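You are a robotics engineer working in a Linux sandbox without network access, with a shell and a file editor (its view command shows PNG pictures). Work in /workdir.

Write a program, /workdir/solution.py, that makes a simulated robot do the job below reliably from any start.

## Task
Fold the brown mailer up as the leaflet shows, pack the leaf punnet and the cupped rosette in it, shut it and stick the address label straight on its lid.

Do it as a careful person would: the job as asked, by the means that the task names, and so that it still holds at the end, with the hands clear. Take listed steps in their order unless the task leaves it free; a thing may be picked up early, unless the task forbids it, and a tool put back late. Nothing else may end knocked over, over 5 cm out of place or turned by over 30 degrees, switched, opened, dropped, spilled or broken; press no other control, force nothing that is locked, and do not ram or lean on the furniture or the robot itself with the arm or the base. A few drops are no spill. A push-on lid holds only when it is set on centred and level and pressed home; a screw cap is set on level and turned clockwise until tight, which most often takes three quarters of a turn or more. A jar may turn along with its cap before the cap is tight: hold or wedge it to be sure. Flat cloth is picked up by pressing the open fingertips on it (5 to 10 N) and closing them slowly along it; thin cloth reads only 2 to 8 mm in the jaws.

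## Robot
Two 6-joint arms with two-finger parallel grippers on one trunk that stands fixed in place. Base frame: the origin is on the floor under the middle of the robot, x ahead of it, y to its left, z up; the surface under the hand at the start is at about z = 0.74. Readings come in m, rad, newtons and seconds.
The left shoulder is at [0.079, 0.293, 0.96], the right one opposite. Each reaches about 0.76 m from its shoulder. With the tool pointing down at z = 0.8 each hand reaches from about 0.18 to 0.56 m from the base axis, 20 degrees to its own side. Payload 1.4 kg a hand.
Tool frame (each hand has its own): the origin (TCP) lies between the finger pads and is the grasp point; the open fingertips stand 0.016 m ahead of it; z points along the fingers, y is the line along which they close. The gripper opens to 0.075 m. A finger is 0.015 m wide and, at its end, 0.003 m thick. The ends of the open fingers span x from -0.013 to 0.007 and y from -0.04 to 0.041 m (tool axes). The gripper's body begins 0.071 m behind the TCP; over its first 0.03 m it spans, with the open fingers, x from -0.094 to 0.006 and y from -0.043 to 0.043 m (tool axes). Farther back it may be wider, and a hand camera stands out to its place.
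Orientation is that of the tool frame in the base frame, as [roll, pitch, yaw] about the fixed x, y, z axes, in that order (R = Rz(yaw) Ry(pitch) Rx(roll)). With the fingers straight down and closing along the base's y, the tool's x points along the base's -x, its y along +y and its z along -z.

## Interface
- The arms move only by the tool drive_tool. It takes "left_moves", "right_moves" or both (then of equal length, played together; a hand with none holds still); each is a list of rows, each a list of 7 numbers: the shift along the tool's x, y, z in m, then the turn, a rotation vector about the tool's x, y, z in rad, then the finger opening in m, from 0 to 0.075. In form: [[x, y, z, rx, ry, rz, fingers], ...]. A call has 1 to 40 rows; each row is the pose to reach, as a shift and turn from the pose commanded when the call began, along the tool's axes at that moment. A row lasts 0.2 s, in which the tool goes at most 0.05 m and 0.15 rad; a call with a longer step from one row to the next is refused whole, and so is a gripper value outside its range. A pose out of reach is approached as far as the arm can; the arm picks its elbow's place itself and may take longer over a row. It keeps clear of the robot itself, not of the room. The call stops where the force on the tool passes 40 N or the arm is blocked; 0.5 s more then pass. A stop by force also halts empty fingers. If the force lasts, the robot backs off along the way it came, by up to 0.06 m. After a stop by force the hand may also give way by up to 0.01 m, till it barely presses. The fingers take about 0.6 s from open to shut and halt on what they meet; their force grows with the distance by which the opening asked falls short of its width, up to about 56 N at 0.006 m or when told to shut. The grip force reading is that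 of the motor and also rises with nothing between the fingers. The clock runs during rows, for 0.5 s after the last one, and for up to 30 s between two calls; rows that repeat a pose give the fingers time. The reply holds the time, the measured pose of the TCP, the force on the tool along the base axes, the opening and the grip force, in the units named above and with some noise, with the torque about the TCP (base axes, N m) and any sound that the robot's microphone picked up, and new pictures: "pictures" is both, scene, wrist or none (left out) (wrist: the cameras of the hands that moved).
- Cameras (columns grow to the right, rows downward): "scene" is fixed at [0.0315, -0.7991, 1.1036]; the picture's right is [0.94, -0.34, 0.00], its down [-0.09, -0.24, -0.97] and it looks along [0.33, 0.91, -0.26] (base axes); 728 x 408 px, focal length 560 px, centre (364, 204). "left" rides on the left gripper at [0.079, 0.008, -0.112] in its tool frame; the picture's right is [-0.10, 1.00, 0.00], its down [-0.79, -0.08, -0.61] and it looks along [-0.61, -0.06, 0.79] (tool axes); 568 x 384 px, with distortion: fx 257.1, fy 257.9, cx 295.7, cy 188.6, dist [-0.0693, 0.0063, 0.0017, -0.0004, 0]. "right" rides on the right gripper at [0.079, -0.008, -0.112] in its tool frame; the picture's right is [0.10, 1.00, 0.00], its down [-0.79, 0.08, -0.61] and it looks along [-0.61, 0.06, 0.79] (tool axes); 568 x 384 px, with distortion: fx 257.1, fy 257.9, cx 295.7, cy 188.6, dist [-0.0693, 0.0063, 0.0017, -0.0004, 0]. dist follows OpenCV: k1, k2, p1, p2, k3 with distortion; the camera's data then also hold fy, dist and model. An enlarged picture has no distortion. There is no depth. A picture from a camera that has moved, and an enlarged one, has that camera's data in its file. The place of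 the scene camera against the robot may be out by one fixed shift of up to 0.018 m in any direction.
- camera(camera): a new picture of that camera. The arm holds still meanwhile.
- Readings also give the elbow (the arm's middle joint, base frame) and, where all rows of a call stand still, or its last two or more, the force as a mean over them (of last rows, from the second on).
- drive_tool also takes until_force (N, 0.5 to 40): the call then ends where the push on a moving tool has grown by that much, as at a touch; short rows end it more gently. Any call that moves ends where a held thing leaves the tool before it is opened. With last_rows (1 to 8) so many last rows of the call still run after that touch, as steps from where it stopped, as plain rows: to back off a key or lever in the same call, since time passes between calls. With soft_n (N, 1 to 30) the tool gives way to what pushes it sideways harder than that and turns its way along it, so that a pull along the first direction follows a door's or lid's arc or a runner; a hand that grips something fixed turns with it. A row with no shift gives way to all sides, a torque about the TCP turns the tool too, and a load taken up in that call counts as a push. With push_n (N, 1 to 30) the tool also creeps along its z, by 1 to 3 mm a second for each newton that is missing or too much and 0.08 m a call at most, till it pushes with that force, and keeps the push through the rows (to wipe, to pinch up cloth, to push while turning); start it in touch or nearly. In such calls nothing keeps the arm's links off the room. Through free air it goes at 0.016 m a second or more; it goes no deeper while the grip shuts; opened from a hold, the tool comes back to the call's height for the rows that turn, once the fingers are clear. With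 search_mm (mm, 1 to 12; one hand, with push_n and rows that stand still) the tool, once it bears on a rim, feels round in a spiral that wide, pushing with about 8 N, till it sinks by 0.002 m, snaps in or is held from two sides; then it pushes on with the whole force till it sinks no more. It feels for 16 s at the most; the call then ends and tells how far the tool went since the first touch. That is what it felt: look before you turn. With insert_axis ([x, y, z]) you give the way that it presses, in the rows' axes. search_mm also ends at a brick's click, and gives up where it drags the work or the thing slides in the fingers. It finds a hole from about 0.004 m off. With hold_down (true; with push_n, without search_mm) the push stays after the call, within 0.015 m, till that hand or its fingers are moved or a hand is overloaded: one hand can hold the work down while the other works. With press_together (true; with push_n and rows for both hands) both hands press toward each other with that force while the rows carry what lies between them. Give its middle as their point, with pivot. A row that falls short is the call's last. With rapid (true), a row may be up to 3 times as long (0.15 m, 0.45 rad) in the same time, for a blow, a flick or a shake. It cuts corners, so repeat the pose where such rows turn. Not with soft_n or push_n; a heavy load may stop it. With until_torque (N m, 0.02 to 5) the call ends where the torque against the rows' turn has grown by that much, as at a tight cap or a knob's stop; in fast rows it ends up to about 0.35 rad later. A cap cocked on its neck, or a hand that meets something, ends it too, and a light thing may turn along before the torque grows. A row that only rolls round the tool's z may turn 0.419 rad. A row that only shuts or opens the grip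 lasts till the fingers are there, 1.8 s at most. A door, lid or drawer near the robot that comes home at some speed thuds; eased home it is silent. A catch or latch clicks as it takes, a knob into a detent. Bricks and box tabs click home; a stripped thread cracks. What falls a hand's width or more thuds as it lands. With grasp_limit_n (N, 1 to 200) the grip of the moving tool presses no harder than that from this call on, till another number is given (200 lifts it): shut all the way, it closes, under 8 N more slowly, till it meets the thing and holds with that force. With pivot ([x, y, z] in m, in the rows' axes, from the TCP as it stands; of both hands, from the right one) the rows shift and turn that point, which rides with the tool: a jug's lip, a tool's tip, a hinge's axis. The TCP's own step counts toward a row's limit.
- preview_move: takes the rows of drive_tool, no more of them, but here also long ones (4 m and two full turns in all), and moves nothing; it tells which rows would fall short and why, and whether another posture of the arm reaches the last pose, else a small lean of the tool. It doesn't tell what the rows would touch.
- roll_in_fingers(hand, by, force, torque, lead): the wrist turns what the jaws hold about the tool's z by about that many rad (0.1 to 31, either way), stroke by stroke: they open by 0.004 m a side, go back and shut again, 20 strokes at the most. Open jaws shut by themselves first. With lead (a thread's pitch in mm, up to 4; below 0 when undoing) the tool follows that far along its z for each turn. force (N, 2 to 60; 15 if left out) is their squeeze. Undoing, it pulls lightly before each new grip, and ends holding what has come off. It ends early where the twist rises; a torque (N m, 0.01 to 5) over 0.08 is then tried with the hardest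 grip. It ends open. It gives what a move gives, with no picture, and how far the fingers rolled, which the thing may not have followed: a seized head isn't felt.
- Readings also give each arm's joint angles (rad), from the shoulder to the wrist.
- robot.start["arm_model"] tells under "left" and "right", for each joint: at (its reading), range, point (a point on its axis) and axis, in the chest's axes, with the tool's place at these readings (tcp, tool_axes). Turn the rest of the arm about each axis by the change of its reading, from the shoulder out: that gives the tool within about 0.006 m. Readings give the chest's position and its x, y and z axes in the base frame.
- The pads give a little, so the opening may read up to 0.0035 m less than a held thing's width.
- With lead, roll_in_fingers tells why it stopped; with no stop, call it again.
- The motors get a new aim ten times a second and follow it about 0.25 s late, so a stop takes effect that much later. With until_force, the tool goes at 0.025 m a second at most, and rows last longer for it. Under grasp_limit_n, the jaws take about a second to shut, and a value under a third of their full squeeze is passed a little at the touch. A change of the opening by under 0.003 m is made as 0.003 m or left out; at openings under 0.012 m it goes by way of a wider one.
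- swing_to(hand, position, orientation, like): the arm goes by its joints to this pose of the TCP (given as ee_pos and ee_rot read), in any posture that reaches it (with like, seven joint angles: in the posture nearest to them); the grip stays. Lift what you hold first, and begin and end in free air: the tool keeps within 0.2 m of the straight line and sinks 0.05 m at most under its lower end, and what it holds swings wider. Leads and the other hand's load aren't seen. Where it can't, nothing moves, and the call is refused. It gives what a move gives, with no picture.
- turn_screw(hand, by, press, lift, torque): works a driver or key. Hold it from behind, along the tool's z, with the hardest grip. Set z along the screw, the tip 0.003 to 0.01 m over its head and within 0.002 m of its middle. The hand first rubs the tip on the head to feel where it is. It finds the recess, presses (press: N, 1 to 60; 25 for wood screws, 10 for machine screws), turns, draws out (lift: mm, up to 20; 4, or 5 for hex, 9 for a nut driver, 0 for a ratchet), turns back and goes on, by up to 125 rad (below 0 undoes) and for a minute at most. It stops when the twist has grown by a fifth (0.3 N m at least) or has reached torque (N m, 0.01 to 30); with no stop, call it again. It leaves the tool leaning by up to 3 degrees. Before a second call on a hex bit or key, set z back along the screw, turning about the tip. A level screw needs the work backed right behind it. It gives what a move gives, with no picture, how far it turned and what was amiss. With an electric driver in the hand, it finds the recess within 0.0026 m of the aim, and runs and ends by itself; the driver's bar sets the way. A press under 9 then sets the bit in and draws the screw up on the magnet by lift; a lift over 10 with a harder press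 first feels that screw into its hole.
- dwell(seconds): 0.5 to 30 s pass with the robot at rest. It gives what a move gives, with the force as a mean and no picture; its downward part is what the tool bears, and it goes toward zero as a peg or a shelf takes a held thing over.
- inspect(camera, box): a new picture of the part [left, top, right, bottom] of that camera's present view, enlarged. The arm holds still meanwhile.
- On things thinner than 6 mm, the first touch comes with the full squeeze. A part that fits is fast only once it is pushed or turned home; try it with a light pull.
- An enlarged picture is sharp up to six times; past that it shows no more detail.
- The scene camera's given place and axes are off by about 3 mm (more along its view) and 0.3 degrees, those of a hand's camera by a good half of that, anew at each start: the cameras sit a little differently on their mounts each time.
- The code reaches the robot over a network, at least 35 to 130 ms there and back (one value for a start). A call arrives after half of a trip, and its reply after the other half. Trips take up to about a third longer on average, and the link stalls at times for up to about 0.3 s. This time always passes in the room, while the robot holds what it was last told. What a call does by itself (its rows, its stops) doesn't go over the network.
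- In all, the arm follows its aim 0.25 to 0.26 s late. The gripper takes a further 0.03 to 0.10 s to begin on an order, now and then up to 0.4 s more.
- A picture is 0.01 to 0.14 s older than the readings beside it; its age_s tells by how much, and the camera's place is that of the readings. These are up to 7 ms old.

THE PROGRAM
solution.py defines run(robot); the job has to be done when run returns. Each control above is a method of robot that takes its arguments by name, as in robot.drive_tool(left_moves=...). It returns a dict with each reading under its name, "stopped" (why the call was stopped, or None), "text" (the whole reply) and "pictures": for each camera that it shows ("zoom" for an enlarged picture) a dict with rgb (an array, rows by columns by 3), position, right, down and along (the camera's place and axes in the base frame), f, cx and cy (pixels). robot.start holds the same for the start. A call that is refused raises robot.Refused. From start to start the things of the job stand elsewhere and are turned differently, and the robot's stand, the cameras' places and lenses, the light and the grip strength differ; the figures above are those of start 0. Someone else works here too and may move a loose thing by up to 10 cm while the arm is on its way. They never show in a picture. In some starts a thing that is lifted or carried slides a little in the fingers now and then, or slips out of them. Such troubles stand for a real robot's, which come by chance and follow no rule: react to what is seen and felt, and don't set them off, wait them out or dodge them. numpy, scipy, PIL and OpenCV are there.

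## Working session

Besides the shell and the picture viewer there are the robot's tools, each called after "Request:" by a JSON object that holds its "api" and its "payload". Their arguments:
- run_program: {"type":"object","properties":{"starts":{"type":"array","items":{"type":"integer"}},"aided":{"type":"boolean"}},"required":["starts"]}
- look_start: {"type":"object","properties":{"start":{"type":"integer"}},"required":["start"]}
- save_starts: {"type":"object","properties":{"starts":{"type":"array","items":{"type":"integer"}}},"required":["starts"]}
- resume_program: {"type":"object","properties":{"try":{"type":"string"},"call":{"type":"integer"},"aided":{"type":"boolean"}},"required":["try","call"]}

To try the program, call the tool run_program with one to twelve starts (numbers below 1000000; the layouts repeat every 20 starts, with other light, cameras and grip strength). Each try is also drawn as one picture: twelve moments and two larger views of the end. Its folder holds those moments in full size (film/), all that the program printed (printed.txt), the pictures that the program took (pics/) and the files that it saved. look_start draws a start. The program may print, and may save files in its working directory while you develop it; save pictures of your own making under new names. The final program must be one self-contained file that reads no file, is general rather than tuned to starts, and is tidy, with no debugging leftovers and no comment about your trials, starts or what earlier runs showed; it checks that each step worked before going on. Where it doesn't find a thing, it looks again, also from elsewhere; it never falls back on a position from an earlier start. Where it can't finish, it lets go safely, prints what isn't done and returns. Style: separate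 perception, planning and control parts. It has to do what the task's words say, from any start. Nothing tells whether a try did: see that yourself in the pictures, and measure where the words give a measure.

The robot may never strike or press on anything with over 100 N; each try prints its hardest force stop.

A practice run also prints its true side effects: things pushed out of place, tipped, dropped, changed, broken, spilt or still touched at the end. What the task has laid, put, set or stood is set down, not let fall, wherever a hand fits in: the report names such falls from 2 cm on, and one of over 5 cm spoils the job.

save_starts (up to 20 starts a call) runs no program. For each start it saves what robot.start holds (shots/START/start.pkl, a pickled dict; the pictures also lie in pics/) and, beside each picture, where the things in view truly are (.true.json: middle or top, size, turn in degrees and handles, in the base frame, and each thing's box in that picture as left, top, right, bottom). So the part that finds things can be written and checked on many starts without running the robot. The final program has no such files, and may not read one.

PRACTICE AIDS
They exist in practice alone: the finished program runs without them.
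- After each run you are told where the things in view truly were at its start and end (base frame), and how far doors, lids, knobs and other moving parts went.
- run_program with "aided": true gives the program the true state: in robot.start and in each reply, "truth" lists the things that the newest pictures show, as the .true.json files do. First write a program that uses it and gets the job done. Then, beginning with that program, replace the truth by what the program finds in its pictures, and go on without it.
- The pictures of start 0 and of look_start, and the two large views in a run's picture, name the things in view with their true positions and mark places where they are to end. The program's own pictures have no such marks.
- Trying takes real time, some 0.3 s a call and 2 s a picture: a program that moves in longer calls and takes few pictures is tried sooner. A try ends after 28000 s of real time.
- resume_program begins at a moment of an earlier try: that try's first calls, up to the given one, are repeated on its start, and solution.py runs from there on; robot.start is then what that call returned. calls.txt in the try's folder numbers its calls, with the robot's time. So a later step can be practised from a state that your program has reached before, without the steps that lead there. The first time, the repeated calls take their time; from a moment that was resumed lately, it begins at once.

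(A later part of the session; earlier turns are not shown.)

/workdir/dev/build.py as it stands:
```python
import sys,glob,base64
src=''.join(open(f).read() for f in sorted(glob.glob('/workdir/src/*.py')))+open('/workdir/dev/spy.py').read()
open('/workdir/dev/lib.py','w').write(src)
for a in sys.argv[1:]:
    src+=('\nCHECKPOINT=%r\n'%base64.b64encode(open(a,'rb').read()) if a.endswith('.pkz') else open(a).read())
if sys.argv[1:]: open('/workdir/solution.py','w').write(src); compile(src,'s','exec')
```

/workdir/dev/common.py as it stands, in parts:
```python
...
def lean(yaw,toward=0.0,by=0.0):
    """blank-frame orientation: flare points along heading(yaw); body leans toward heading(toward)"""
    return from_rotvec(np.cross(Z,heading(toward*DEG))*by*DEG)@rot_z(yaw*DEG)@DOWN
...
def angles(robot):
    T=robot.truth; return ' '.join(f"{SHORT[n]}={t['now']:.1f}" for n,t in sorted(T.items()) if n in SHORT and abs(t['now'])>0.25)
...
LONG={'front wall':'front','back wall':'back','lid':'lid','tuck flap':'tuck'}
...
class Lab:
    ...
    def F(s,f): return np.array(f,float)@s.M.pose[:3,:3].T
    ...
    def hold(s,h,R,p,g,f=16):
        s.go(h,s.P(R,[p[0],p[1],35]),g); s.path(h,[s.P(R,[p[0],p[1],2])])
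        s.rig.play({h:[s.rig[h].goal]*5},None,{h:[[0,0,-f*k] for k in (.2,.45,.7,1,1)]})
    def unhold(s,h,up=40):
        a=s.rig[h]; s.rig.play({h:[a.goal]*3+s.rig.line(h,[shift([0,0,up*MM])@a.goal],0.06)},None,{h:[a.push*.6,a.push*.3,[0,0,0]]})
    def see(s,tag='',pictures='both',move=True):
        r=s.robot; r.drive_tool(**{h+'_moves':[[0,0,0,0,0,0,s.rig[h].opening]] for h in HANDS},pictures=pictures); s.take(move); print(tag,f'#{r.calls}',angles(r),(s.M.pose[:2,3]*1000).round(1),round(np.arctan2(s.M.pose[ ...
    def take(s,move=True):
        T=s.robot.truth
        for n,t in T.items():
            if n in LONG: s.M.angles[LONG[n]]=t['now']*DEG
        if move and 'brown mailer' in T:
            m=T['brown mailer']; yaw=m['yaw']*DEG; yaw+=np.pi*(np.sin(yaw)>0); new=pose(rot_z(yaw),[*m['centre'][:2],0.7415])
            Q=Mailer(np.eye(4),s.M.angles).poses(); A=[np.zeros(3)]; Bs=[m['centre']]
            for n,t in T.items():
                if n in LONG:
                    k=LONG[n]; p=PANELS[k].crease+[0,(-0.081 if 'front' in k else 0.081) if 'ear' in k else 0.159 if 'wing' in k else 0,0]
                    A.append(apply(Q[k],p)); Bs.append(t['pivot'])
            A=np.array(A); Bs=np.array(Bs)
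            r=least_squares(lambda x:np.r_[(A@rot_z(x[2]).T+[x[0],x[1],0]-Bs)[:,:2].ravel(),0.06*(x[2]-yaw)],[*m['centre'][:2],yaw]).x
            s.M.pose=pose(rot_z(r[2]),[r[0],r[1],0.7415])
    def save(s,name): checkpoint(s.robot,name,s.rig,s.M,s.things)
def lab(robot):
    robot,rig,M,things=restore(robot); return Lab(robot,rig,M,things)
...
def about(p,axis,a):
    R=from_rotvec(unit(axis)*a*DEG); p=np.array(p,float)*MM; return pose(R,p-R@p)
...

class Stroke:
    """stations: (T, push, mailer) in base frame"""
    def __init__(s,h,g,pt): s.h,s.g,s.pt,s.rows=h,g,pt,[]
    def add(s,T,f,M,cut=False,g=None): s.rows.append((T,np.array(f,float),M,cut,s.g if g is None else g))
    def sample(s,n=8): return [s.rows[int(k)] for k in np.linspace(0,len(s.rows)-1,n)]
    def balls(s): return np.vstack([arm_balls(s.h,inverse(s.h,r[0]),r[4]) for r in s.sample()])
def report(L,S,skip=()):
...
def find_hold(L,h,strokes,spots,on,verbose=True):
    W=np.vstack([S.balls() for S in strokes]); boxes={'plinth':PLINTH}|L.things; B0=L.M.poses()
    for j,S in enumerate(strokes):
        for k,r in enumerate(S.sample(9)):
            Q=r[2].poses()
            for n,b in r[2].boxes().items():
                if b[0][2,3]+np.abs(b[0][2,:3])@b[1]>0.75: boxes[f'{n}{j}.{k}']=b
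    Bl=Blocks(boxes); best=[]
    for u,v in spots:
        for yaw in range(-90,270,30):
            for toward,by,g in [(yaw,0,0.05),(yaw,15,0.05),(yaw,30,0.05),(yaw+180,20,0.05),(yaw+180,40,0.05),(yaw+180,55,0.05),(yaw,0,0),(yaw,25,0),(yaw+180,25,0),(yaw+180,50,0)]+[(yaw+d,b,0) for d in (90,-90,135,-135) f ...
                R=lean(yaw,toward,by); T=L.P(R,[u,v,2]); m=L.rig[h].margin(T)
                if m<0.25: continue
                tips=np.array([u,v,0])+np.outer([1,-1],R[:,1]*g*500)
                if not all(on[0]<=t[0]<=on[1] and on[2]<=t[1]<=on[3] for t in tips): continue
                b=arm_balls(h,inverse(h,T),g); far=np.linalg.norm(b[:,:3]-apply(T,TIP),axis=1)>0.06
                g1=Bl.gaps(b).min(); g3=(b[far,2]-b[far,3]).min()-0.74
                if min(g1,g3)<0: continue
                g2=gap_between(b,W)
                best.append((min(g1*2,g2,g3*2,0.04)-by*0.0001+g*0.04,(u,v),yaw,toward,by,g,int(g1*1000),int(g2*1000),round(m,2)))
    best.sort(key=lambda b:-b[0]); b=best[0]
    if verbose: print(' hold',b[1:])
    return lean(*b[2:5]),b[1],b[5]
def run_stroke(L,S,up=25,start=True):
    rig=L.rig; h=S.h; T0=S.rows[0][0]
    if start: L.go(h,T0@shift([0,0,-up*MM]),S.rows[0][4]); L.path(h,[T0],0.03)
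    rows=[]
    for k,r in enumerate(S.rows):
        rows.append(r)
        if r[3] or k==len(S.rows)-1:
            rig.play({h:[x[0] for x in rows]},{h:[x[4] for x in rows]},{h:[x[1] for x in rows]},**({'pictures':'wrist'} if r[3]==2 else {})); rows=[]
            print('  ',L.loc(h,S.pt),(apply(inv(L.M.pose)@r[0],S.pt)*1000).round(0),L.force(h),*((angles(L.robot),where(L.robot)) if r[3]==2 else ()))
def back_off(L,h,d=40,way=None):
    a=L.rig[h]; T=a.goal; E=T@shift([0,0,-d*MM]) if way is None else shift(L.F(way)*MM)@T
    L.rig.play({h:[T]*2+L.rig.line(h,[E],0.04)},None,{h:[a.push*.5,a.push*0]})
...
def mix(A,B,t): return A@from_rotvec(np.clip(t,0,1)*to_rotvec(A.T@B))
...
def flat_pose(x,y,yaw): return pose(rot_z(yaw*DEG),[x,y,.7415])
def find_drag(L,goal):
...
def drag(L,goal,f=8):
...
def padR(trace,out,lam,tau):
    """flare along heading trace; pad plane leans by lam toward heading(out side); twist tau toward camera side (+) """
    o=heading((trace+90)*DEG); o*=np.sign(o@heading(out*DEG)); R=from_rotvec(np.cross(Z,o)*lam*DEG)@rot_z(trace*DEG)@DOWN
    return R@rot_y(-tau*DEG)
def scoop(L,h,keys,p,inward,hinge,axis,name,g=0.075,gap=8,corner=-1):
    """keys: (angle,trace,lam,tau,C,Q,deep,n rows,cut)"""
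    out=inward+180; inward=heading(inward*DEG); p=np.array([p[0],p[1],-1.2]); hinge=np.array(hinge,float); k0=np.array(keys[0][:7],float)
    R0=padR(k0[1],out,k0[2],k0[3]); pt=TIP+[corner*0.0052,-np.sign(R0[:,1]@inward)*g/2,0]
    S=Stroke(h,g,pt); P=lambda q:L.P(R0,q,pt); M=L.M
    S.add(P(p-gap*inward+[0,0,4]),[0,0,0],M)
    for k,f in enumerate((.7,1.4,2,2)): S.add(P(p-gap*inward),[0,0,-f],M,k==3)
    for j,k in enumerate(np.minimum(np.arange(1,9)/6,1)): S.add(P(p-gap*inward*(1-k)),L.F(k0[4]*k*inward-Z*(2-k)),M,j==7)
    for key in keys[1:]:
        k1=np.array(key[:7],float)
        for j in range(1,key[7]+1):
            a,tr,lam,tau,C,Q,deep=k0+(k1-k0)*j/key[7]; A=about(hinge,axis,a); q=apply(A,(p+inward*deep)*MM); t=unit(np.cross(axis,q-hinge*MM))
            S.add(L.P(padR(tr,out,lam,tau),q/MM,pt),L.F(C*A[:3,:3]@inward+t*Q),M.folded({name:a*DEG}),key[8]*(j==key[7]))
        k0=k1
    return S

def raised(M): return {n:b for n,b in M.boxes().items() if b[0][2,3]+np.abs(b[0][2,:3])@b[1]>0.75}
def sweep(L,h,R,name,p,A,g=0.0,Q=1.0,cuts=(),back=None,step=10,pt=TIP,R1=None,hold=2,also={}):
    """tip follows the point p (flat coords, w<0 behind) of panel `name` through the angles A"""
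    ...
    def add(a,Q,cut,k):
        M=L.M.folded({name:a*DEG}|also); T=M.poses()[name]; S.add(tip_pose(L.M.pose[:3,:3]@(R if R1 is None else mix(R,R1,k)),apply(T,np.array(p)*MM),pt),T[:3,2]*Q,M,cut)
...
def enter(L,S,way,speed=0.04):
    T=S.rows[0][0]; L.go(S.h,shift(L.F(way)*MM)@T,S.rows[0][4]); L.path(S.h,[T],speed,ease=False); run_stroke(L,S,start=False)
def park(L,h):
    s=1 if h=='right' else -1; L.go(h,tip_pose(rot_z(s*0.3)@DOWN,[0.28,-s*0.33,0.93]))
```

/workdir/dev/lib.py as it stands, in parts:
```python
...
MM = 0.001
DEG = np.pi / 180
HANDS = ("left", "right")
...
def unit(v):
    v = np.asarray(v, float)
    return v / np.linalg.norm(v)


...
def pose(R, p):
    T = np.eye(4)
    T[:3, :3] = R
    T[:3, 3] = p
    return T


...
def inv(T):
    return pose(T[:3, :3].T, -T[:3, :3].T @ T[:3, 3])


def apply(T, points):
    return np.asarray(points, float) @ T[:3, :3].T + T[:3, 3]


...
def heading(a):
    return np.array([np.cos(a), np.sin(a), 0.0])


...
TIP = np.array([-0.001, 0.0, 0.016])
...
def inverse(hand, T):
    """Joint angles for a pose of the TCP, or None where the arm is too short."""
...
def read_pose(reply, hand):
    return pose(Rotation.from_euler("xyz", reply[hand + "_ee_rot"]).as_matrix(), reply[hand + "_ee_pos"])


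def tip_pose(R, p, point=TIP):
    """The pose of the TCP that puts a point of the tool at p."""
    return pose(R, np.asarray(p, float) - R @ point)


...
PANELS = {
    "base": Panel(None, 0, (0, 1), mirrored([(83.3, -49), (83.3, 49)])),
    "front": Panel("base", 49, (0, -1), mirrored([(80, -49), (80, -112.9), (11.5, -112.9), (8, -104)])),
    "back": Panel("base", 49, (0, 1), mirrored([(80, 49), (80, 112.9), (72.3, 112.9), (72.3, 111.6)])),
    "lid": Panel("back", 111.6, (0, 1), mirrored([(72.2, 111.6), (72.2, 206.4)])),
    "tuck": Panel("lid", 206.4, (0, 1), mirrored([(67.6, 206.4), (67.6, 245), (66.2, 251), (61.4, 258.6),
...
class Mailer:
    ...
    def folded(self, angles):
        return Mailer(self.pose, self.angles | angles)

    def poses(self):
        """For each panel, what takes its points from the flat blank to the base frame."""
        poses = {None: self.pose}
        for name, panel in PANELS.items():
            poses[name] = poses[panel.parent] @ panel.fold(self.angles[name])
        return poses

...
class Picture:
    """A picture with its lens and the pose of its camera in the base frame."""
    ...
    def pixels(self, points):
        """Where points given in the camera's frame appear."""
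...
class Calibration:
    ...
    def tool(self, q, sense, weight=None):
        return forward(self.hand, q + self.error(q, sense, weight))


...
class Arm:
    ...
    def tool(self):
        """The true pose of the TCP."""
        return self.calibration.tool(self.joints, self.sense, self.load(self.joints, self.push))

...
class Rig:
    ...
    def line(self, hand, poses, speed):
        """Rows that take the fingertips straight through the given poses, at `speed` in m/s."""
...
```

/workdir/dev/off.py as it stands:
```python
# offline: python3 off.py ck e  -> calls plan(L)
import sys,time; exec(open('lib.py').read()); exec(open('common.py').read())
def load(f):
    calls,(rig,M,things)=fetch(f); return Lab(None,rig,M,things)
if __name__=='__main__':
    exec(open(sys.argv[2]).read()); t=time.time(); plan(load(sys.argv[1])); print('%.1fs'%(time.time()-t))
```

View /workdir/dev/a.png

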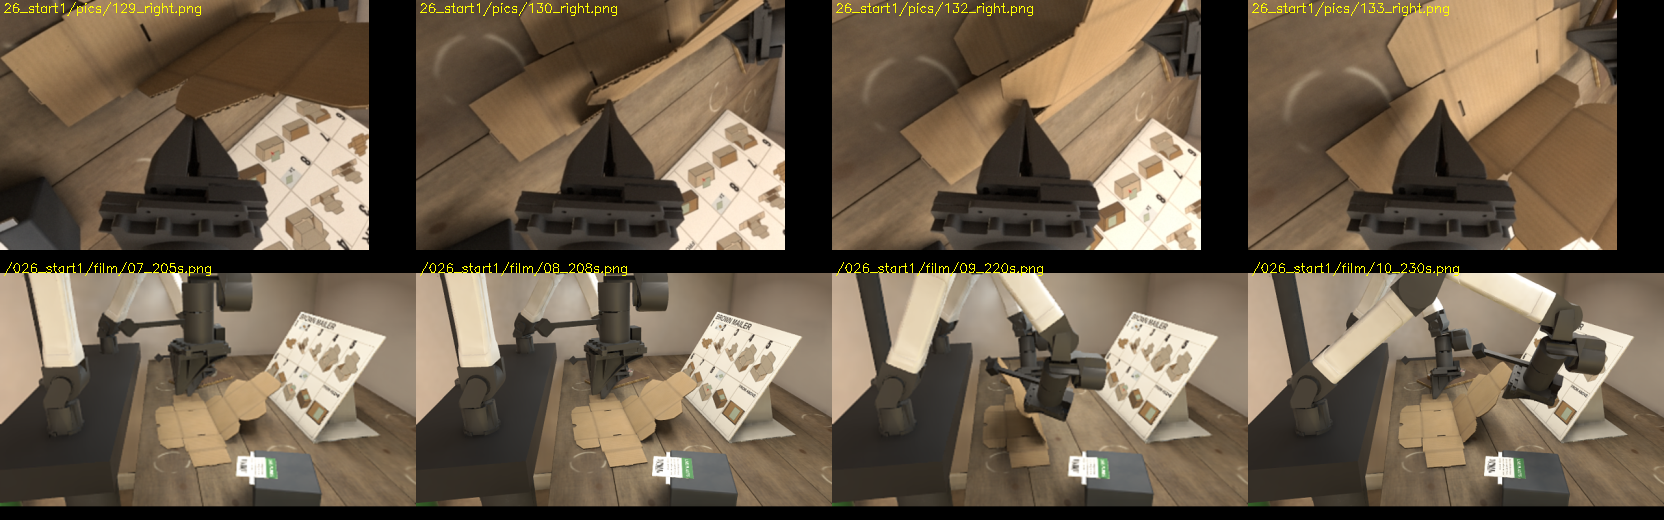

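```bash
cd /workdir/dev; cat > pv.py <<'EOF'
exec(open('off.py').read().split("if __name__")[0])
import json,glob,os
from PIL import Image
def nominal_mount(rig,h,_c={}):
    if h not in _c:
        st=pickle.load(open('../shots/%d/start.pkl'%START,'rb')); _c[h]=inv(read_pose(st,h))@Picture(st['pictures'][h]).pose
    return _c[h]
START=1
def load_pic(f,rig,h=None):
    d=json.load(open(f[:-4]+'.json')); d['rgb']=np.array(Image.open(f).convert('RGB')); p=Picture(d); h=h or f[:-4].split('_')[-1]
    if h in HANDS:
        p.hand=h; p.mount=nominal_mount(rig,h); p.joints=inverse(h,p.pose@inv(p.mount)); c=rig[h].calibration; p.tool=c.tool(p.joints,0); p.pose=p.tool@c.mount_error@p.mount
    return p
def draw_box(p,M,col=(0,255,0),im=None,only=None):
    im=np.ascontiguousarray(p.rgb[...,::-1]) if im is None else im; Q=M.poses()
    for n,P in PANELS.items():
        if only and n not in only: continue
        o=np.r_[P.outline,P.outline[:1]]; pts=np.concatenate([np.linspace(a,b,12) for a,b in zip(o[:-1],o[1:])]); c=apply(inv(p.pose)@Q[n],pts); x=p.pixels(c); ok=(c[:,2]>0.02)&(np.hypot(c[:,0],c[:,1])<1.8*c[:,2])
        for a,b,k in zip(x[:-1],x[1:],ok[:-1]&ok[1:]):
            if k: cv2.line(im,tuple((a*16).astype(int)),tuple((b*16).astype(int)),col,1,cv2.LINE_AA,4)
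    return im
EOF
cat > t1.py <<'EOF'
exec(open('pv.py').read())
L=load('../runs/026_start1/ck_b2.pkz'); ims=[]
for f,As in (('130',(110,120)),('132',(120,130))):
    p=load_pic(f'../runs/026_start1/pics/{f}_right.png',L.rig); im=None
    for a,c in zip(As,((0,255,0),(255,0,0))): im=draw_box(p,L.M.folded({'back':a*DEG,'lid':4*DEG,'right wing':12*DEG}),c,im,('back','right back ear','right wing','lid','base'))
    ims.append(cv2.resize(im,None,fx=1.4,fy=1.4))
cv2.imwrite('a.png',np.hstack(ims))
EOF
python3 t1.py
```

```text
(no output)
```

View /workdir/dev/a.png

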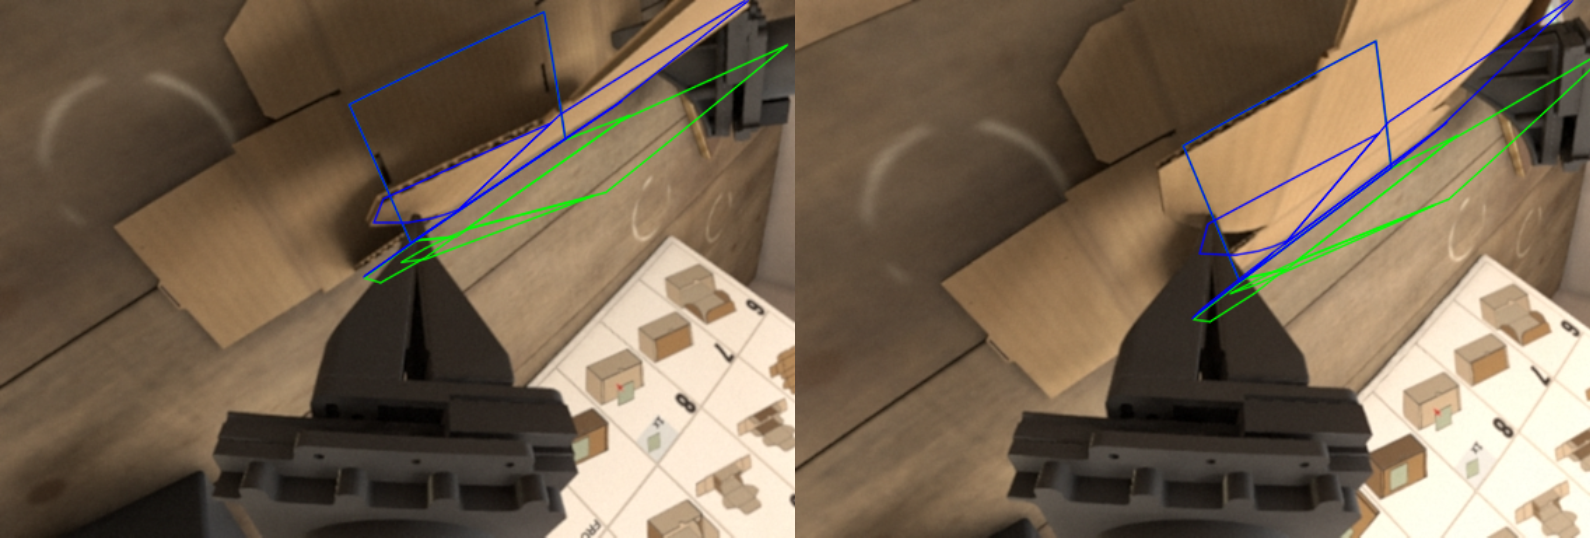

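```bash
cd /workdir; python3 - <<'EOF'
s=open('dev/common.py').read()
s=s.replace("[(yaw,0,0.05),(yaw,15,0.05),(yaw,30,0.05),(yaw+180,20,0.05),(yaw+180,40,0.05),(yaw+180,55,0.05),","[(yaw,0,0.065),(yaw,15,0.065),(yaw,30,0.065),(yaw+180,20,0.065),(yaw+180,40,0.065),(yaw+180,55,0.065),").replace("+g*0.04,","+g*0.2,")
s=s.replace("**({'pictures':'wrist'} if r[3]==2 else {})","**({'pictures':PICS} if r[3]==2 else {})").replace("class Stroke:","PICS='wrist'\nclass Stroke:")
open('dev/common.py','w').write(s)
EOF
cat > dev/e11.py <<'EOF'
PICS='both'
def plan(L):
    S=sweep(L,'right',lean(60,0,35),'back',(96,168,-6),(20,170),cuts=(90,130,150),back=110); report(L,S)
    return S,find_hold(L,'left',[S],[(-u,v) for u in (145,170,190) for v in (0,)],(-207,-132,-38,38))
def run(robot):
    L=lab(robot); robot,rig=L.robot,L.rig; h='right'; L.unhold('left')
    S,H=plan(L); L.hold('left',*H,24); L.see('held'); L.save('held')
    S,_=plan(L); enter(L,S,(45,0,10)); L.see('110',move=False)
    S=sweep(L,'right',lean(60,0,35),'back',(96,168,-6),(40,110),Q=0,hold=0); S.rows=S.rows[::-1]
    for k in (5,10): S.rows[k]=S.rows[k][:3]+(2,0.0)
    run_stroke(L,S,start=False)
    back_off(L,h,way=(45,10,20)); L.see('released'); robot.dwell(seconds=20); L.see('later'); L.save('b2')
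EOF
python3 dev/build.py runs/026_start1/ck_held.pkz dev/common.py dev/e11.py; cd dev; python3 off.py ../runs/026_start1/ck_held.pkz e11.py
```

```text
 stroke margin 0.50 {'right wing': -7}
 hold ((-190, 0), 120, 120, 0, 0, 21, 231, np.float64(0.9))
0.4s
```

Request:
{"api": "resume_program", "payload": {"try": "026_start1", "call": 94, "aided": true}}

```text
start 1: the program ran to its end; ended at 267 s after 20 calls; force stops 0; side effects: post box left inner is still touched; picture: runs/027_start1/film.png
truly, at the start (base frame, m): brown mailer middle [0.282, -0.097, 0.741], turned -84.0 degrees; leaf punnet middle [0.357, 0.23, 0.76], turned -59.0 degrees; brown mailer inside top [0.286, -0.096, 0.743], turned -84.0 degrees; cupped rosette middle [0.442, 0.282, 0.763], turned -59.0 degrees; address label middle [0.419, -0.427, 0.815], turned -106.0 degrees; brown mailer right back ear middle [0.371, -0.189, 0.741], turned to 0.0 degrees (shut 90.0, open 0.0); brown mailer right outer wall middle [0.294, -0.211, 0.741], turned to -0.0 degrees (shut 90.0, open 0.0); brown mailer left inner wall middle [0.264, 0.086, 0.741], turned to -0.0 degrees (shut 90.0, open 0.0); brown mailer right wall top middle [0.298, -0.246, 0.741], turned to -0.0 degrees (shut 90.0, open 0.0); brown mailer left wall top middle [0.267, 0.052, 0.741], turned to -0.0 degrees (shut 90.0, open 0.0); brown mailer back wall middle [0.363, -0.088, 0.741], turned to -0.0 degrees (shut 90.0, open 0.0); brown mailer right inner wall middle [0.301, -0.28, 0.741], turned to -0.0 degrees (shut 90.0, open 0.0); brown mailer right lid wing middle [0.45, -0.175, 0.741], turned to 0.0 degrees (shut 90.0, open 0.0); brown mailer left outer wall middle [0.271, 0.018, 0.741], turned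 to -0.0 degrees (shut 90.0, open 0.0); brown mailer left back ear middle [0.351, 0.012, 0.741], turned to 0.0 degrees (shut 90.0, open 0.0); brown mailer right front ear middle [0.214, -0.206, 0.741], turned to -0.0 degrees (shut 90.0, open 0.0)
truly, at the end (base frame, m): brown mailer middle [0.342, -0.092, 0.742], turned -86.0 degrees; leaf punnet middle [0.357, 0.231, 0.76], turned -59.0 degrees; brown mailer inside top [0.346, -0.092, 0.743], turned -86.0 degrees; address label middle [0.419, -0.427, 0.815], turned -106.0 degrees; brown mailer left inner wall middle [0.328, 0.091, 0.741], turned to 0.2 degrees (shut 90.0, open 0.0); brown mailer left wall top middle [0.331, 0.057, 0.741], turned to -0.2 degrees (shut 90.0, open 0.0); brown mailer left outer wall middle [0.333, 0.022, 0.742], turned to 0.0 degrees (shut 90.0, open 0.0); brown mailer left back ear middle [0.391, 0.013, 0.771], turned to -1.2 degrees (shut 90.0, open 0.0); brown mailer right lid wing middle [0.405, -0.182, 0.85], turned to 12.5 degrees (shut 90.0, open 0.0); brown mailer left front ear middle [0.256, 0.003, 0.742], turned to 1.3 degrees (shut 90.0, open 0.0); brown mailer right back ear middle [0.405, -0.189, 0.771], turned to -1.2 degrees (shut 90.0, open 0.0); brown mailer left lid wing middle [0.396, 0.007, 0.85], turned to 0.0 degrees (shut 90.0, open 0.0); small brown potting board middle [0.4, 0.257, 0.746], turned -59.0 degrees; brown mailer lid middle [0.403, -0.088, 0.85], turned to 15.9 degrees (shut 90.0, open 0.0); brown mailer right wall top middle [0.352, -0.242, 0.742], turned to 0.5 degrees (shut 90.0, open 0.0); brown mailer tuck flap middle [0.4, -0.088, 0.925], turned to 0.5 degrees (shut 90.0, open 0.0)
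truly, parts that move: brown mailer right back ear turns from 90 (shut) to 0 (open) degrees: 0 at the start, -9.2 to 0 on the way, -1.2 at the end; brown mailer right outer wall turns from 90 (shut) to 0 (open) degrees: -0 at the start, -0 to -0 on the way, 0 at the end; brown mailer left inner wall turns from 90 (shut) to 0 (open) degrees: -0 at the start, -0 to 0.9 on the way, 0.2 at the end; brown mailer right wall top turns from 90 (shut) to 0 (open) degrees: -0 at the start, -0 to 0.5 on the way, 0.5 at the end; brown mailer left wall top turns from 90 (shut) to 0 (open) degrees: -0 at the start, -0.2 to 1.1 on the way, -0.2 at the end; brown mailer back wall turns from 90 (shut) to 0 (open) degrees: -0 at the start, -0 to 95 on the way, 76.5 at the end; brown mailer right inner wall turns from 90 (shut) to 0 (open) degrees: -0 at the start, -0 to -0 on the way, 0 at the end; brown mailer right lid wing turns from 90 (shut) to 0 (open) degrees: 0 at the start, 0 to 30.7 on the way, 12.5 at the end
 stroke margin 0.50 {'right wing': -7}
 hold ((-190, 0), 120, 120, 0, 0, 21, 231, np.float64(0.9))
held #99 B=33.4 lbe=-1.4 rt=0.5 [341.9 -92.3] -85.8 0
checkpoint held call 99
 stroke margin 0.49 {'right wing': -7}
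 hold ((-190, 0), 120, 120, 0, 0, 21, 231, np.float64(0.9))
   [ 96.2  53.2 113.9] [ 96.  54. 119.] [-0.4  4.2 -1.9] B=84.2 lbe=-1.4 lfe=0.4 li=0.9 lo=1.4 lt=1.1 L=3.9 rw=8.3 rt=0.5 T=0.5 ([0.342, -0.092, 0.749], -86.0, 3)
   [ 95.4 -28.9  90. ] [ 96. -27.  92.] [ 0.3  3.  -0.1] lbe=-1.4 lfe=1.3 L=4.2 rw=6.1 rt=0.5 ([0.342, -0.092, 0.742], -86.0, 0)
   [ 95.  -50.9  63.4] [ 96. -52.  62.] [-0.4  1.2  3.3] lbe=-3.1 lfe=1.3 L=14.7 rbe=-2.8 rw=12.6 rt=0.5 ([0.342, -0.092, 0.742], -86.0, 0)
   [ 94.4 -60.1  29.6] [ 96. -67.  27.] [-0.8  1.6  4.2] lbe=-9.2 L=36.8 rbe=-9.2 rw=30.7 rt=0.5 ([0.342, -0.092, 0.742], -86.0, 0)
   [ 96.   16.  114.9] [ 96.  14. 114.] [-1.  -1.8 -0.2]
110 #107 lbe=-1.2 lfe=1.3 L=17.7 rbe=-1.2 rw=13.6 T=0.5 [341.9 -92.3] -85.8 0
   [ 95.6  60.7 119. ] [ 96.  62. 118.] [ 0.2 -2.2  0.2] B=76.6 lbe=-1.2 lfe=1.3 L=15.9 rbe=-1.2 rw=12.5 T=0.5 ([0.342, -0.092, 0.742], -86.0, 0)
   [ 95.5 105.8 105.3] [ 96. 108. 104.] [ 0.2 -4.   1.4] B=76.5 lbe=-1.2 lfe=1.3 L=15.9 rbe=-1.2 rw=12.5 T=0.5 ([0.342, -0.092, 0.742], -86.0, 0)
   [ 95.8 142.9  74.8] [ 96. 144.  72.] [-0.5 -3.8  0.7]
released #112 lbe=-1.2 lfe=1.3 L=15.9 rbe=-1.2 rw=12.5 rt=0.5 T=0.5 [313.2 -91.2] -89.6 0
later #114 lbe=-1.2 lfe=1.3 L=15.9 rbe=-1.2 rw=12.5 rt=0.5 T=0.5 [313.2 -91.3] -89.6 0
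checkpoint b2 call 114
```

```bash
cd /workdir
python3 - <<'EOF'
s=open('dev/common.py').read()
i=s.index('def scoop'); j=s.index('def raised')
s=s[:i]+'''def scoop(L,h,keys,p,inward,hinge,axis,name,gap=8,corner=-1):
    """keys: (angle,trace,lam,tau,C,Q,deep,g,n rows,cut)"""
    out=inward+180; inward=heading(inward*DEG); p=np.array([p[0],p[1],-1.2]); hinge=np.array(hinge,float); k0=np.array(keys[0][:8],float)
    R0=padR(k0[1],out,k0[2],k0[3]); PT=lambda g:TIP+[corner*0.0052,-np.sign(R0[:,1]@inward)*g/2*MM,0]; pt=PT(k0[7])
    S=Stroke(h,k0[7]*MM,pt); P=lambda q:L.P(R0,q,pt); M=L.M
    S.add(P(p-gap*inward+[0,0,4]),[0,0,0],M)
    for k,f in enumerate((.7,1.4,2,2)): S.add(P(p-gap*inward),[0,0,-f],M,k==3)
    for j,k in enumerate(np.minimum(np.arange(1,9)/6,1)): S.add(P(p-gap*inward*(1-k)),L.F(k0[4]*k*inward-Z*(2-k)),M,j==7)
    radial=np.cross(np.cross(unit(axis),p-hinge),unit(axis))
    for key in keys[1:]:
        k1=np.array(key[:8],float)
        for j in range(1,key[8]+1):
            a,tr,lam,tau,C,Q,deep,g=k0+(k1-k0)*j/key[8]; A=about(hinge,axis,a); q=apply(A,(p+inward*deep)*MM); t=unit(np.cross(axis,q-hinge*MM))
            S.add(L.P(padR(tr,out,lam,tau),q/MM,PT(g)),L.F(C*A[:3,:3]@inward+t*Q),M.folded({name:a*DEG}),key[9]*(j==key[8]),g*MM)
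        k0=k1
    return S
def sweepk(L,h,name,keys,g=0.0,pt=TIP):
    """keys: (angle,R,(u,v,w) on the flat panel,Q,n,cut)"""
    S=Stroke(h,g,pt)
    for k0,k1 in zip(keys[:1]+keys[:-1],keys):
        for j in range(1,k1[4]+1):
            t=j/k1[4]; a,p,Q=[(1-t)*np.array(k0[i],float)+t*np.array(k1[i],float) for i in (0,2,3)]
            M=L.M.folded({name:a*DEG}); T=M.poses()[name]; S.add(tip_pose(L.M.pose[:3,:3]@mix(k0[1],k1[1],t),apply(T,p*MM),pt),T[:3,2]*Q,M,k1[5]*(j==k1[4]))
    return S
'''+s[j:]
s=s.replace("        if move and 'brown mailer' in T:","        if move and 'brown mailer' in T and T['brown mailer']['tilt']<2:")
s=s.replace("                if n in LONG:\n                    k=LONG[n];","                if n in LONG and PANELS[LONG[n]].parent=='base' or n in LONG and all(abs(s.M.angles[x])<0.02 for x in lineage_of(LONG[n])):\n                    k=LONG[n];")
s+='''
def lineage_of(n):
    n=PANELS[n].parent; return [] if n is None else [n]+lineage_of(n)
'''
open('dev/common.py','w').write(s)
EOF
cat > dev/e11.py <<'EOF'
PICS='both'
def backfold(L):
    R0,R1=lean(50,0,35),lean(25,10,25); A=(98,168,-6); B=(55,100,-3)
    S=sweepk(L,'right','back',[(20,R0,A,0,1,0),(100,R0,A,1.5,16,0),(125,R1,(85,155,-4),1.5,6,0),(140,R1,B,3,7,2),(165,R1,B,8,6,0),(165,R1,B,8,2,2),(140,R1,B,2,5,0),(125,R1,(85,155,-4),1,6,0),(100,R0,A,0,5,0),(62,R0,A,0,8,0)]); report(L,S)
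    return S
def front(L):
    S=scoop(L,'right',[(0,170,10,0,6.5,0,0,75),(8,170,10,0,6.5,2,0,75,5,2),(8,172,12,28,6.5,2,0,75,8,0),(8,200,22,28,6,2,0,75,7,2),(30,200,25,28,4,3.5,2,75,6,2),(65,195,25,28,1,3,14,75,7,2),(100,190,20,28,0,3.5,20,60,5,0),(135,190,20,25,0,4,20,38,5,2),(172,190,20,25,0,9,20,38,6,0),(172,190,20,25,0,9,20,38,2,2),(135,190,20,25,0,2,20,38,5,0),(95,190,20,25,0,0,20,60,5,0),(60,190,20,25,0,0,14,70,5,0)],(40,-112.9),90,(0,-49,0),-X,'front'); report(L,S)
    return S
def hold_front(L,S): return find_hold(L,'left',[S],[(u,v) for u in (-60,-40,-20) for v in (28,34)],(-72,72,22,42))
def run(robot):
    L=lab(robot); robot,rig=L.robot,L.rig; h='right'
    enter(L,backfold(L),(45,0,10)); back_off(L,h,way=(55,10,20)); L.unhold('left'); L.see('released'); park(L,h); L.save('b2')
    drag(L,flat_pose(.385,-.09,-90)); park(L,h); L.see('dragged')
    S=front(L); L.hold('left',*hold_front(L,S),24); L.see('held'); L.save('held')
    run_stroke(L,front(L)); back_off(L,h,way=(10,-5,55)); L.see('released'); L.save('f2')
EOF
python3 dev/build.py runs/027_start1/ck_held.pkz dev/common.py dev/e11.py; cd dev;  cat > t1.py <<'EOF'
exec(open('off.py').read().split("if __name__")[0]); exec(open('e11.py').read())
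L=load('../runs/027_start1/ck_held.pkz'); backfold(L); L.M.angles['back']=82*DEG; G=flat_pose(.385,-.09,-90); find_drag(L,G); L.M.pose=flat_pose(.375,-.09,-90); hold_front(L,front(L))
EOF
python3 t1.py
```

```text
 stroke margin 0.51 {'back': -1, 'lid': 0, 'right back ear': 6, 'right wing': -9}
 drag 0.063 (-50, -80) (180, 0)
 stroke margin 0.35 {'base': 6, 'front': -6}
 hold ((-60, 34), 0, -135, 25, 0, 2, -34, np.float64(1.28))
```

```bash
cd /workdir; cat > dev/e11.py <<'EOF'
PICS='both'
def backfold(L):
    R0,R1=lean(50,0,35),lean(25,10,25); A=(98,168,-6); B=(55,100,-3)
    S=sweepk(L,'right','back',[(20,R0,A,0,1,0),(100,R0,A,1.5,16,0),(125,R1,(85,155,-4),1.5,6,0),(140,R1,B,3,7,0),(165,R1,B,8,6,0),(165,R1,B,8,2,2),(140,R1,B,2,5,0),(125,R1,(85,155,-4),1,6,0),(100,R0,A,0,5,0),(62,R0,A,0,8,0)]); report(L,S)
    return S
def front(L):
    S=scoop(L,'right',[(0,170,10,0,6.5,0,0,75),(8,170,10,0,6.5,2,0,75,5,2),(8,172,12,28,6.5,2,0,75,8,0),(8,200,22,28,6,2,0,75,7,2),(30,200,25,28,4,3.5,2,75,6,2),(65,195,25,28,1,3,14,75,7,0),(115,190,20,28,0,3.5,20,60,7,2),(75,190,20,25,0,1,20,65,5,0),(40,190,22,25,0,0,14,70,5,0)],(45,-112.9),90,(0,-49,0),-X,'front'); report(L,S)
    return S
def frontfold(L):
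    R=lean(200,-80,30); A=(0,-96,-5)
    S=sweepk(L,'right','front',[(35,R,A,0,1,0),(110,R,A,3,8,0),(140,R,A,4,4,0),(175,R,A,10,6,0),(175,R,A,10,2,2),(140,R,A,2,5,0),(65,R,A,0,9,0)]); report(L,S)
    return S
def hold_front(L,S): return find_hold(L,'left',[S],[(u,v) for u in (-45,-25,0) for v in (0,15,30)],(-72,72,-10,42))
def hold_chain(L,*S): return find_hold(L,'left',S,[(-u,v) for u in (145,170,190) for v in (0,)],(-207,-132,-38,38))
def run(robot):
    L=lab(robot); robot,rig=L.robot,L.rig; h='right'; L.unhold('left')
    drag(L,flat_pose(.38,-.10,-90)); park(L,h); L.see('dragged')
    S=front(L); L.hold('left',*hold_front(L,S),24); L.see('held'); L.save('held')
    run_stroke(L,front(L)); back_off(L,h,way=(10,-15,55)); L.unhold('left'); L.see('released'); L.save('f1')
    L.hold('left',*hold_chain(L,backfold(L)),24); L.see('held')
    enter(L,backfold(L),(45,0,10)); back_off(L,h,way=(55,10,20)); L.see('released'); L.save('b2')
    run_stroke(L,frontfold(L),up=40); back_off(L,h,50); L.see('released'); L.save('f2')
EOF
python3 dev/build.py runs/027_start1/ck_held.pkz dev/common.py dev/e11.py; cd dev;  cat > t1.py <<'EOF'
exec(open('off.py').read().split("if __name__")[0]); exec(open('e11.py').read())
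L=load('../runs/027_start1/ck_held.pkz');  G=flat_pose(.38,-.10,-90); find_drag(L,G); L.M.pose=flat_pose(.372,-.10,-90); hold_front(L,front(L)); L.M.angles['front']=1; hold_chain(L,backfold(L)); L.M.angles['back']=82*DEG; frontfold(L)
EOF
python3 t1.py
```

```text
 drag 0.065 (-50, 0) (180, 0)
 stroke margin 0.32 {'front': -5}
 hold ((-45, 0), 30, 165, 45, 0, 29, 43, np.float64(0.76))
 stroke margin 0.41 {'back': -1, 'lid': 0, 'right back ear': 6, 'right wing': -9}
 hold ((-190, 0), 120, 120, 0, 0, 27, 177, np.float64(0.87))
 stroke margin 0.53 {'plinth': -1, 'base': 5, 'front': -5}
```

```bash
cd /workdir; sed -i 's/R=lean(200,-80,30); A=(0,-96,-5)/R=lean(185,-70,25); A=(0,-96,-5)/' dev/e11.py; python3 dev/build.py runs/027_start1/ck_held.pkz dev/common.py dev/e11.py; cd dev; python3 t1.py | tail -1
```

```text
 stroke margin 0.56 {'base': 6, 'front': -6}
```

Request:
{"api": "resume_program", "payload": {"try": "027_start1", "call": 99, "aided": true}}

```text
start 1: the program crashed; ended at 234 s after 7 calls; force stops 0; side effects: none; picture: runs/028_start1/film.png
truly, at the start (base frame, m): brown mailer middle [0.282, -0.097, 0.741], turned -84.0 degrees; leaf punnet middle [0.357, 0.23, 0.76], turned -59.0 degrees; brown mailer inside top [0.286, -0.096, 0.743], turned -84.0 degrees; cupped rosette middle [0.442, 0.282, 0.763], turned -59.0 degrees; address label middle [0.419, -0.427, 0.815], turned -106.0 degrees; brown mailer right back ear middle [0.371, -0.189, 0.741], turned to 0.0 degrees (shut 90.0, open 0.0); brown mailer right outer wall middle [0.294, -0.211, 0.741], turned to -0.0 degrees (shut 90.0, open 0.0); brown mailer left inner wall middle [0.264, 0.086, 0.741], turned to -0.0 degrees (shut 90.0, open 0.0); brown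 mailer right wall top middle [0.298, -0.246, 0.741], turned to -0.0 degrees (shut 90.0, open 0.0); brown mailer left wall top middle [0.267, 0.052, 0.741], turned to -0.0 degrees (shut 90.0, open 0.0); brown mailer back wall middle [0.363, -0.088, 0.741], turned to -0.0 degrees (shut 90.0, open 0.0); brown mailer right inner wall middle [0.301, -0.28, 0.741], turned to -0.0 degrees (shut 90.0, open 0.0); brown mailer right lid wing middle [0.45, -0.175, 0.741], turned to 0.0 degrees (shut 90.0, open 0.0); brown mailer left outer wall middle [0.271, 0.018, 0.741], turned to -0.0 degrees (shut 90.0, open 0.0); brown mailer left back ear middle [0.351, 0.012, 0.741], turned to 0.0 degrees (shut 90.0, open 0.0); brown mailer right front ear middle [0.214, -0.206, 0.741], turned to -0.0 degrees (shut 90.0, open 0.0)
truly, at the end (base frame, m): brown mailer middle [0.382, -0.103, 0.742], turned -87.0 degrees; leaf punnet middle [0.357, 0.231, 0.76], turned -59.0 degrees; brown mailer inside top [0.386, -0.103, 0.743], turned -87.0 degrees; cupped rosette middle [0.443, 0.282, 0.763], turned -59.0 degrees; address label middle [0.419, -0.427, 0.815], turned -106.0 degrees; brown mailer right inner wall middle [0.391, -0.287, 0.741], turned to 0.1 degrees (shut 90.0, open 0.0); brown mailer right wall top middle [0.389, -0.253, 0.742], turned to -0.1 degrees (shut 90.0, open 0.0); brown mailer back wall middle [0.458, -0.1, 0.758], turned to 30.8 degrees (shut 90.0, open 0.0); brown mailer right outer wall middle [0.388, -0.218, 0.742], turned to 0.0 degrees (shut 90.0, open 0.0); brown mailer lid middle [0.526, -0.096, 0.798], turned to -0.3 degrees (shut 90.0, open 0.0); brown mailer left back ear middle [0.452, 0.001, 0.756], turned to -1.3 degrees (shut 90.0, open 0.0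); brown mailer right back ear middle [0.462, -0.201, 0.757], turned to 0.0 degrees (shut 90.0, open 0.0); brown mailer left lid wing middle [0.52, -0.001, 0.798], turned to 0.0 degrees (shut 90.0, open 0.0); brown mailer right front ear middle [0.308, -0.209, 0.742], turned to 0.0 degrees (shut 90.0, open 0.0); brown mailer left outer wall middle [0.376, 0.011, 0.742], turned to 0.0 degrees (shut 90.0, open 0.0); brown mailer left wall top middle [0.374, 0.046, 0.742], turned to -0.1 degrees (shut 90.0, open 0.0)
truly, parts that move: brown mailer right back ear turns from 90 (shut) to 0 (open) degrees: 0 at the start, 0 to 0 on the way, 0 at the end; brown mailer right outer wall turns from 90 (shut) to 0 (open) degrees: -0 at the start, -0 to -0 on the way, 0 at the end; brown mailer left inner wall turns from 90 (shut) to 0 (open) degrees: -0 at the start, -0 to 0.2 on the way, 0.1 at the end; brown mailer right wall top turns from 90 (shut) to 0 (open) degrees: -0 at the start, -0.1 to 0.5 on the way, -0.1 at the end; brown mailer left wall top turns from 90 (shut) to 0 (open) degrees: -0 at the start, -0.1 to -0 on the way, -0.1 at the end; brown mailer back wall turns from 90 (shut) to 0 (open) degrees: -0 at the start, -0 to 33.4 on the way, 30.8 at the end; brown mailer right inner wall turns from 90 (shut) to 0 (open) degrees: -0 at the start, -0 to 0.1 on the way, 0.1 at the end; brown mailer right lid wing turns from 90 (shut) to 0 (open) degrees: 0 at the start, 0 to 0 on the way, 0 at the end
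 drag 0.065 (-50, 0) (180, 0)
 lag [array([33.3, -8.7,  1.7]), array([ 8. , -4.1,  0.8])] [array([-4.6,  3.8,  1.9]), array([-5.2,  1.2,  9.2])]
Traceback (most recent call last):
  File "solution.py", line 1109, in run
    drag(L,flat_pose(.38,-.10,-90)); park(L,h); L.see('dragged')
                                     ~~~~^^^^^
  File "solution.py", line 1089, in park
    s=1 if h=='right' else -1; L.go(h,tip_pose(rot_z(s*0.3)@DOWN,[0.28,-s*0.33,0.93]))
                               ~~~~^^^^^^^^^^^^^^^^^^^^^^^^^^^^^^^^^^^^^^^^^^^^^^^^^^^
  File "solution.py", line 896, in go
    way=s.room(h,max(g,a.width)).way(inverse(h,a.goal),q)
        ~~~~~~^^^^^^^^^^^^^^^^^^
  File "solution.py", line 893, in room
    return Room(h,{'table':TABLE,'plinth':PLINTH}|s.things|s.M.boxes(),arm_balls(o.hand,inverse(o.hand,o.tool()),o.width),s.rig[h].width if g is None else g)
                                                                                                       ~~~~~~^^
  File "solution.py", line 647, in tool
    return self.calibration.tool(self.joints, self.sense, self.load(self.joints, self.push))
                                                          ~~~~~~~~~^^^^^^^^^^^^^^^^^^^^^^^^
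  File "solution.py", line 651, in load
    return gravity_torque(self.hand, q) - push @ jacobian(self.hand, q)[:3]
           ~~~~~~~~~~~~~~^^^^^^^^^^^^^^
  File "solution.py", line 151, in gravity_torque
    p, directions, T = chain(hand, q)
                       ~~~~~^^^^^^^^^
  File "solution.py", line 103, in chain
    turret = rot_z(q[0])
                   ~^^^
TypeError: 'NoneType' object is not subscriptable
```

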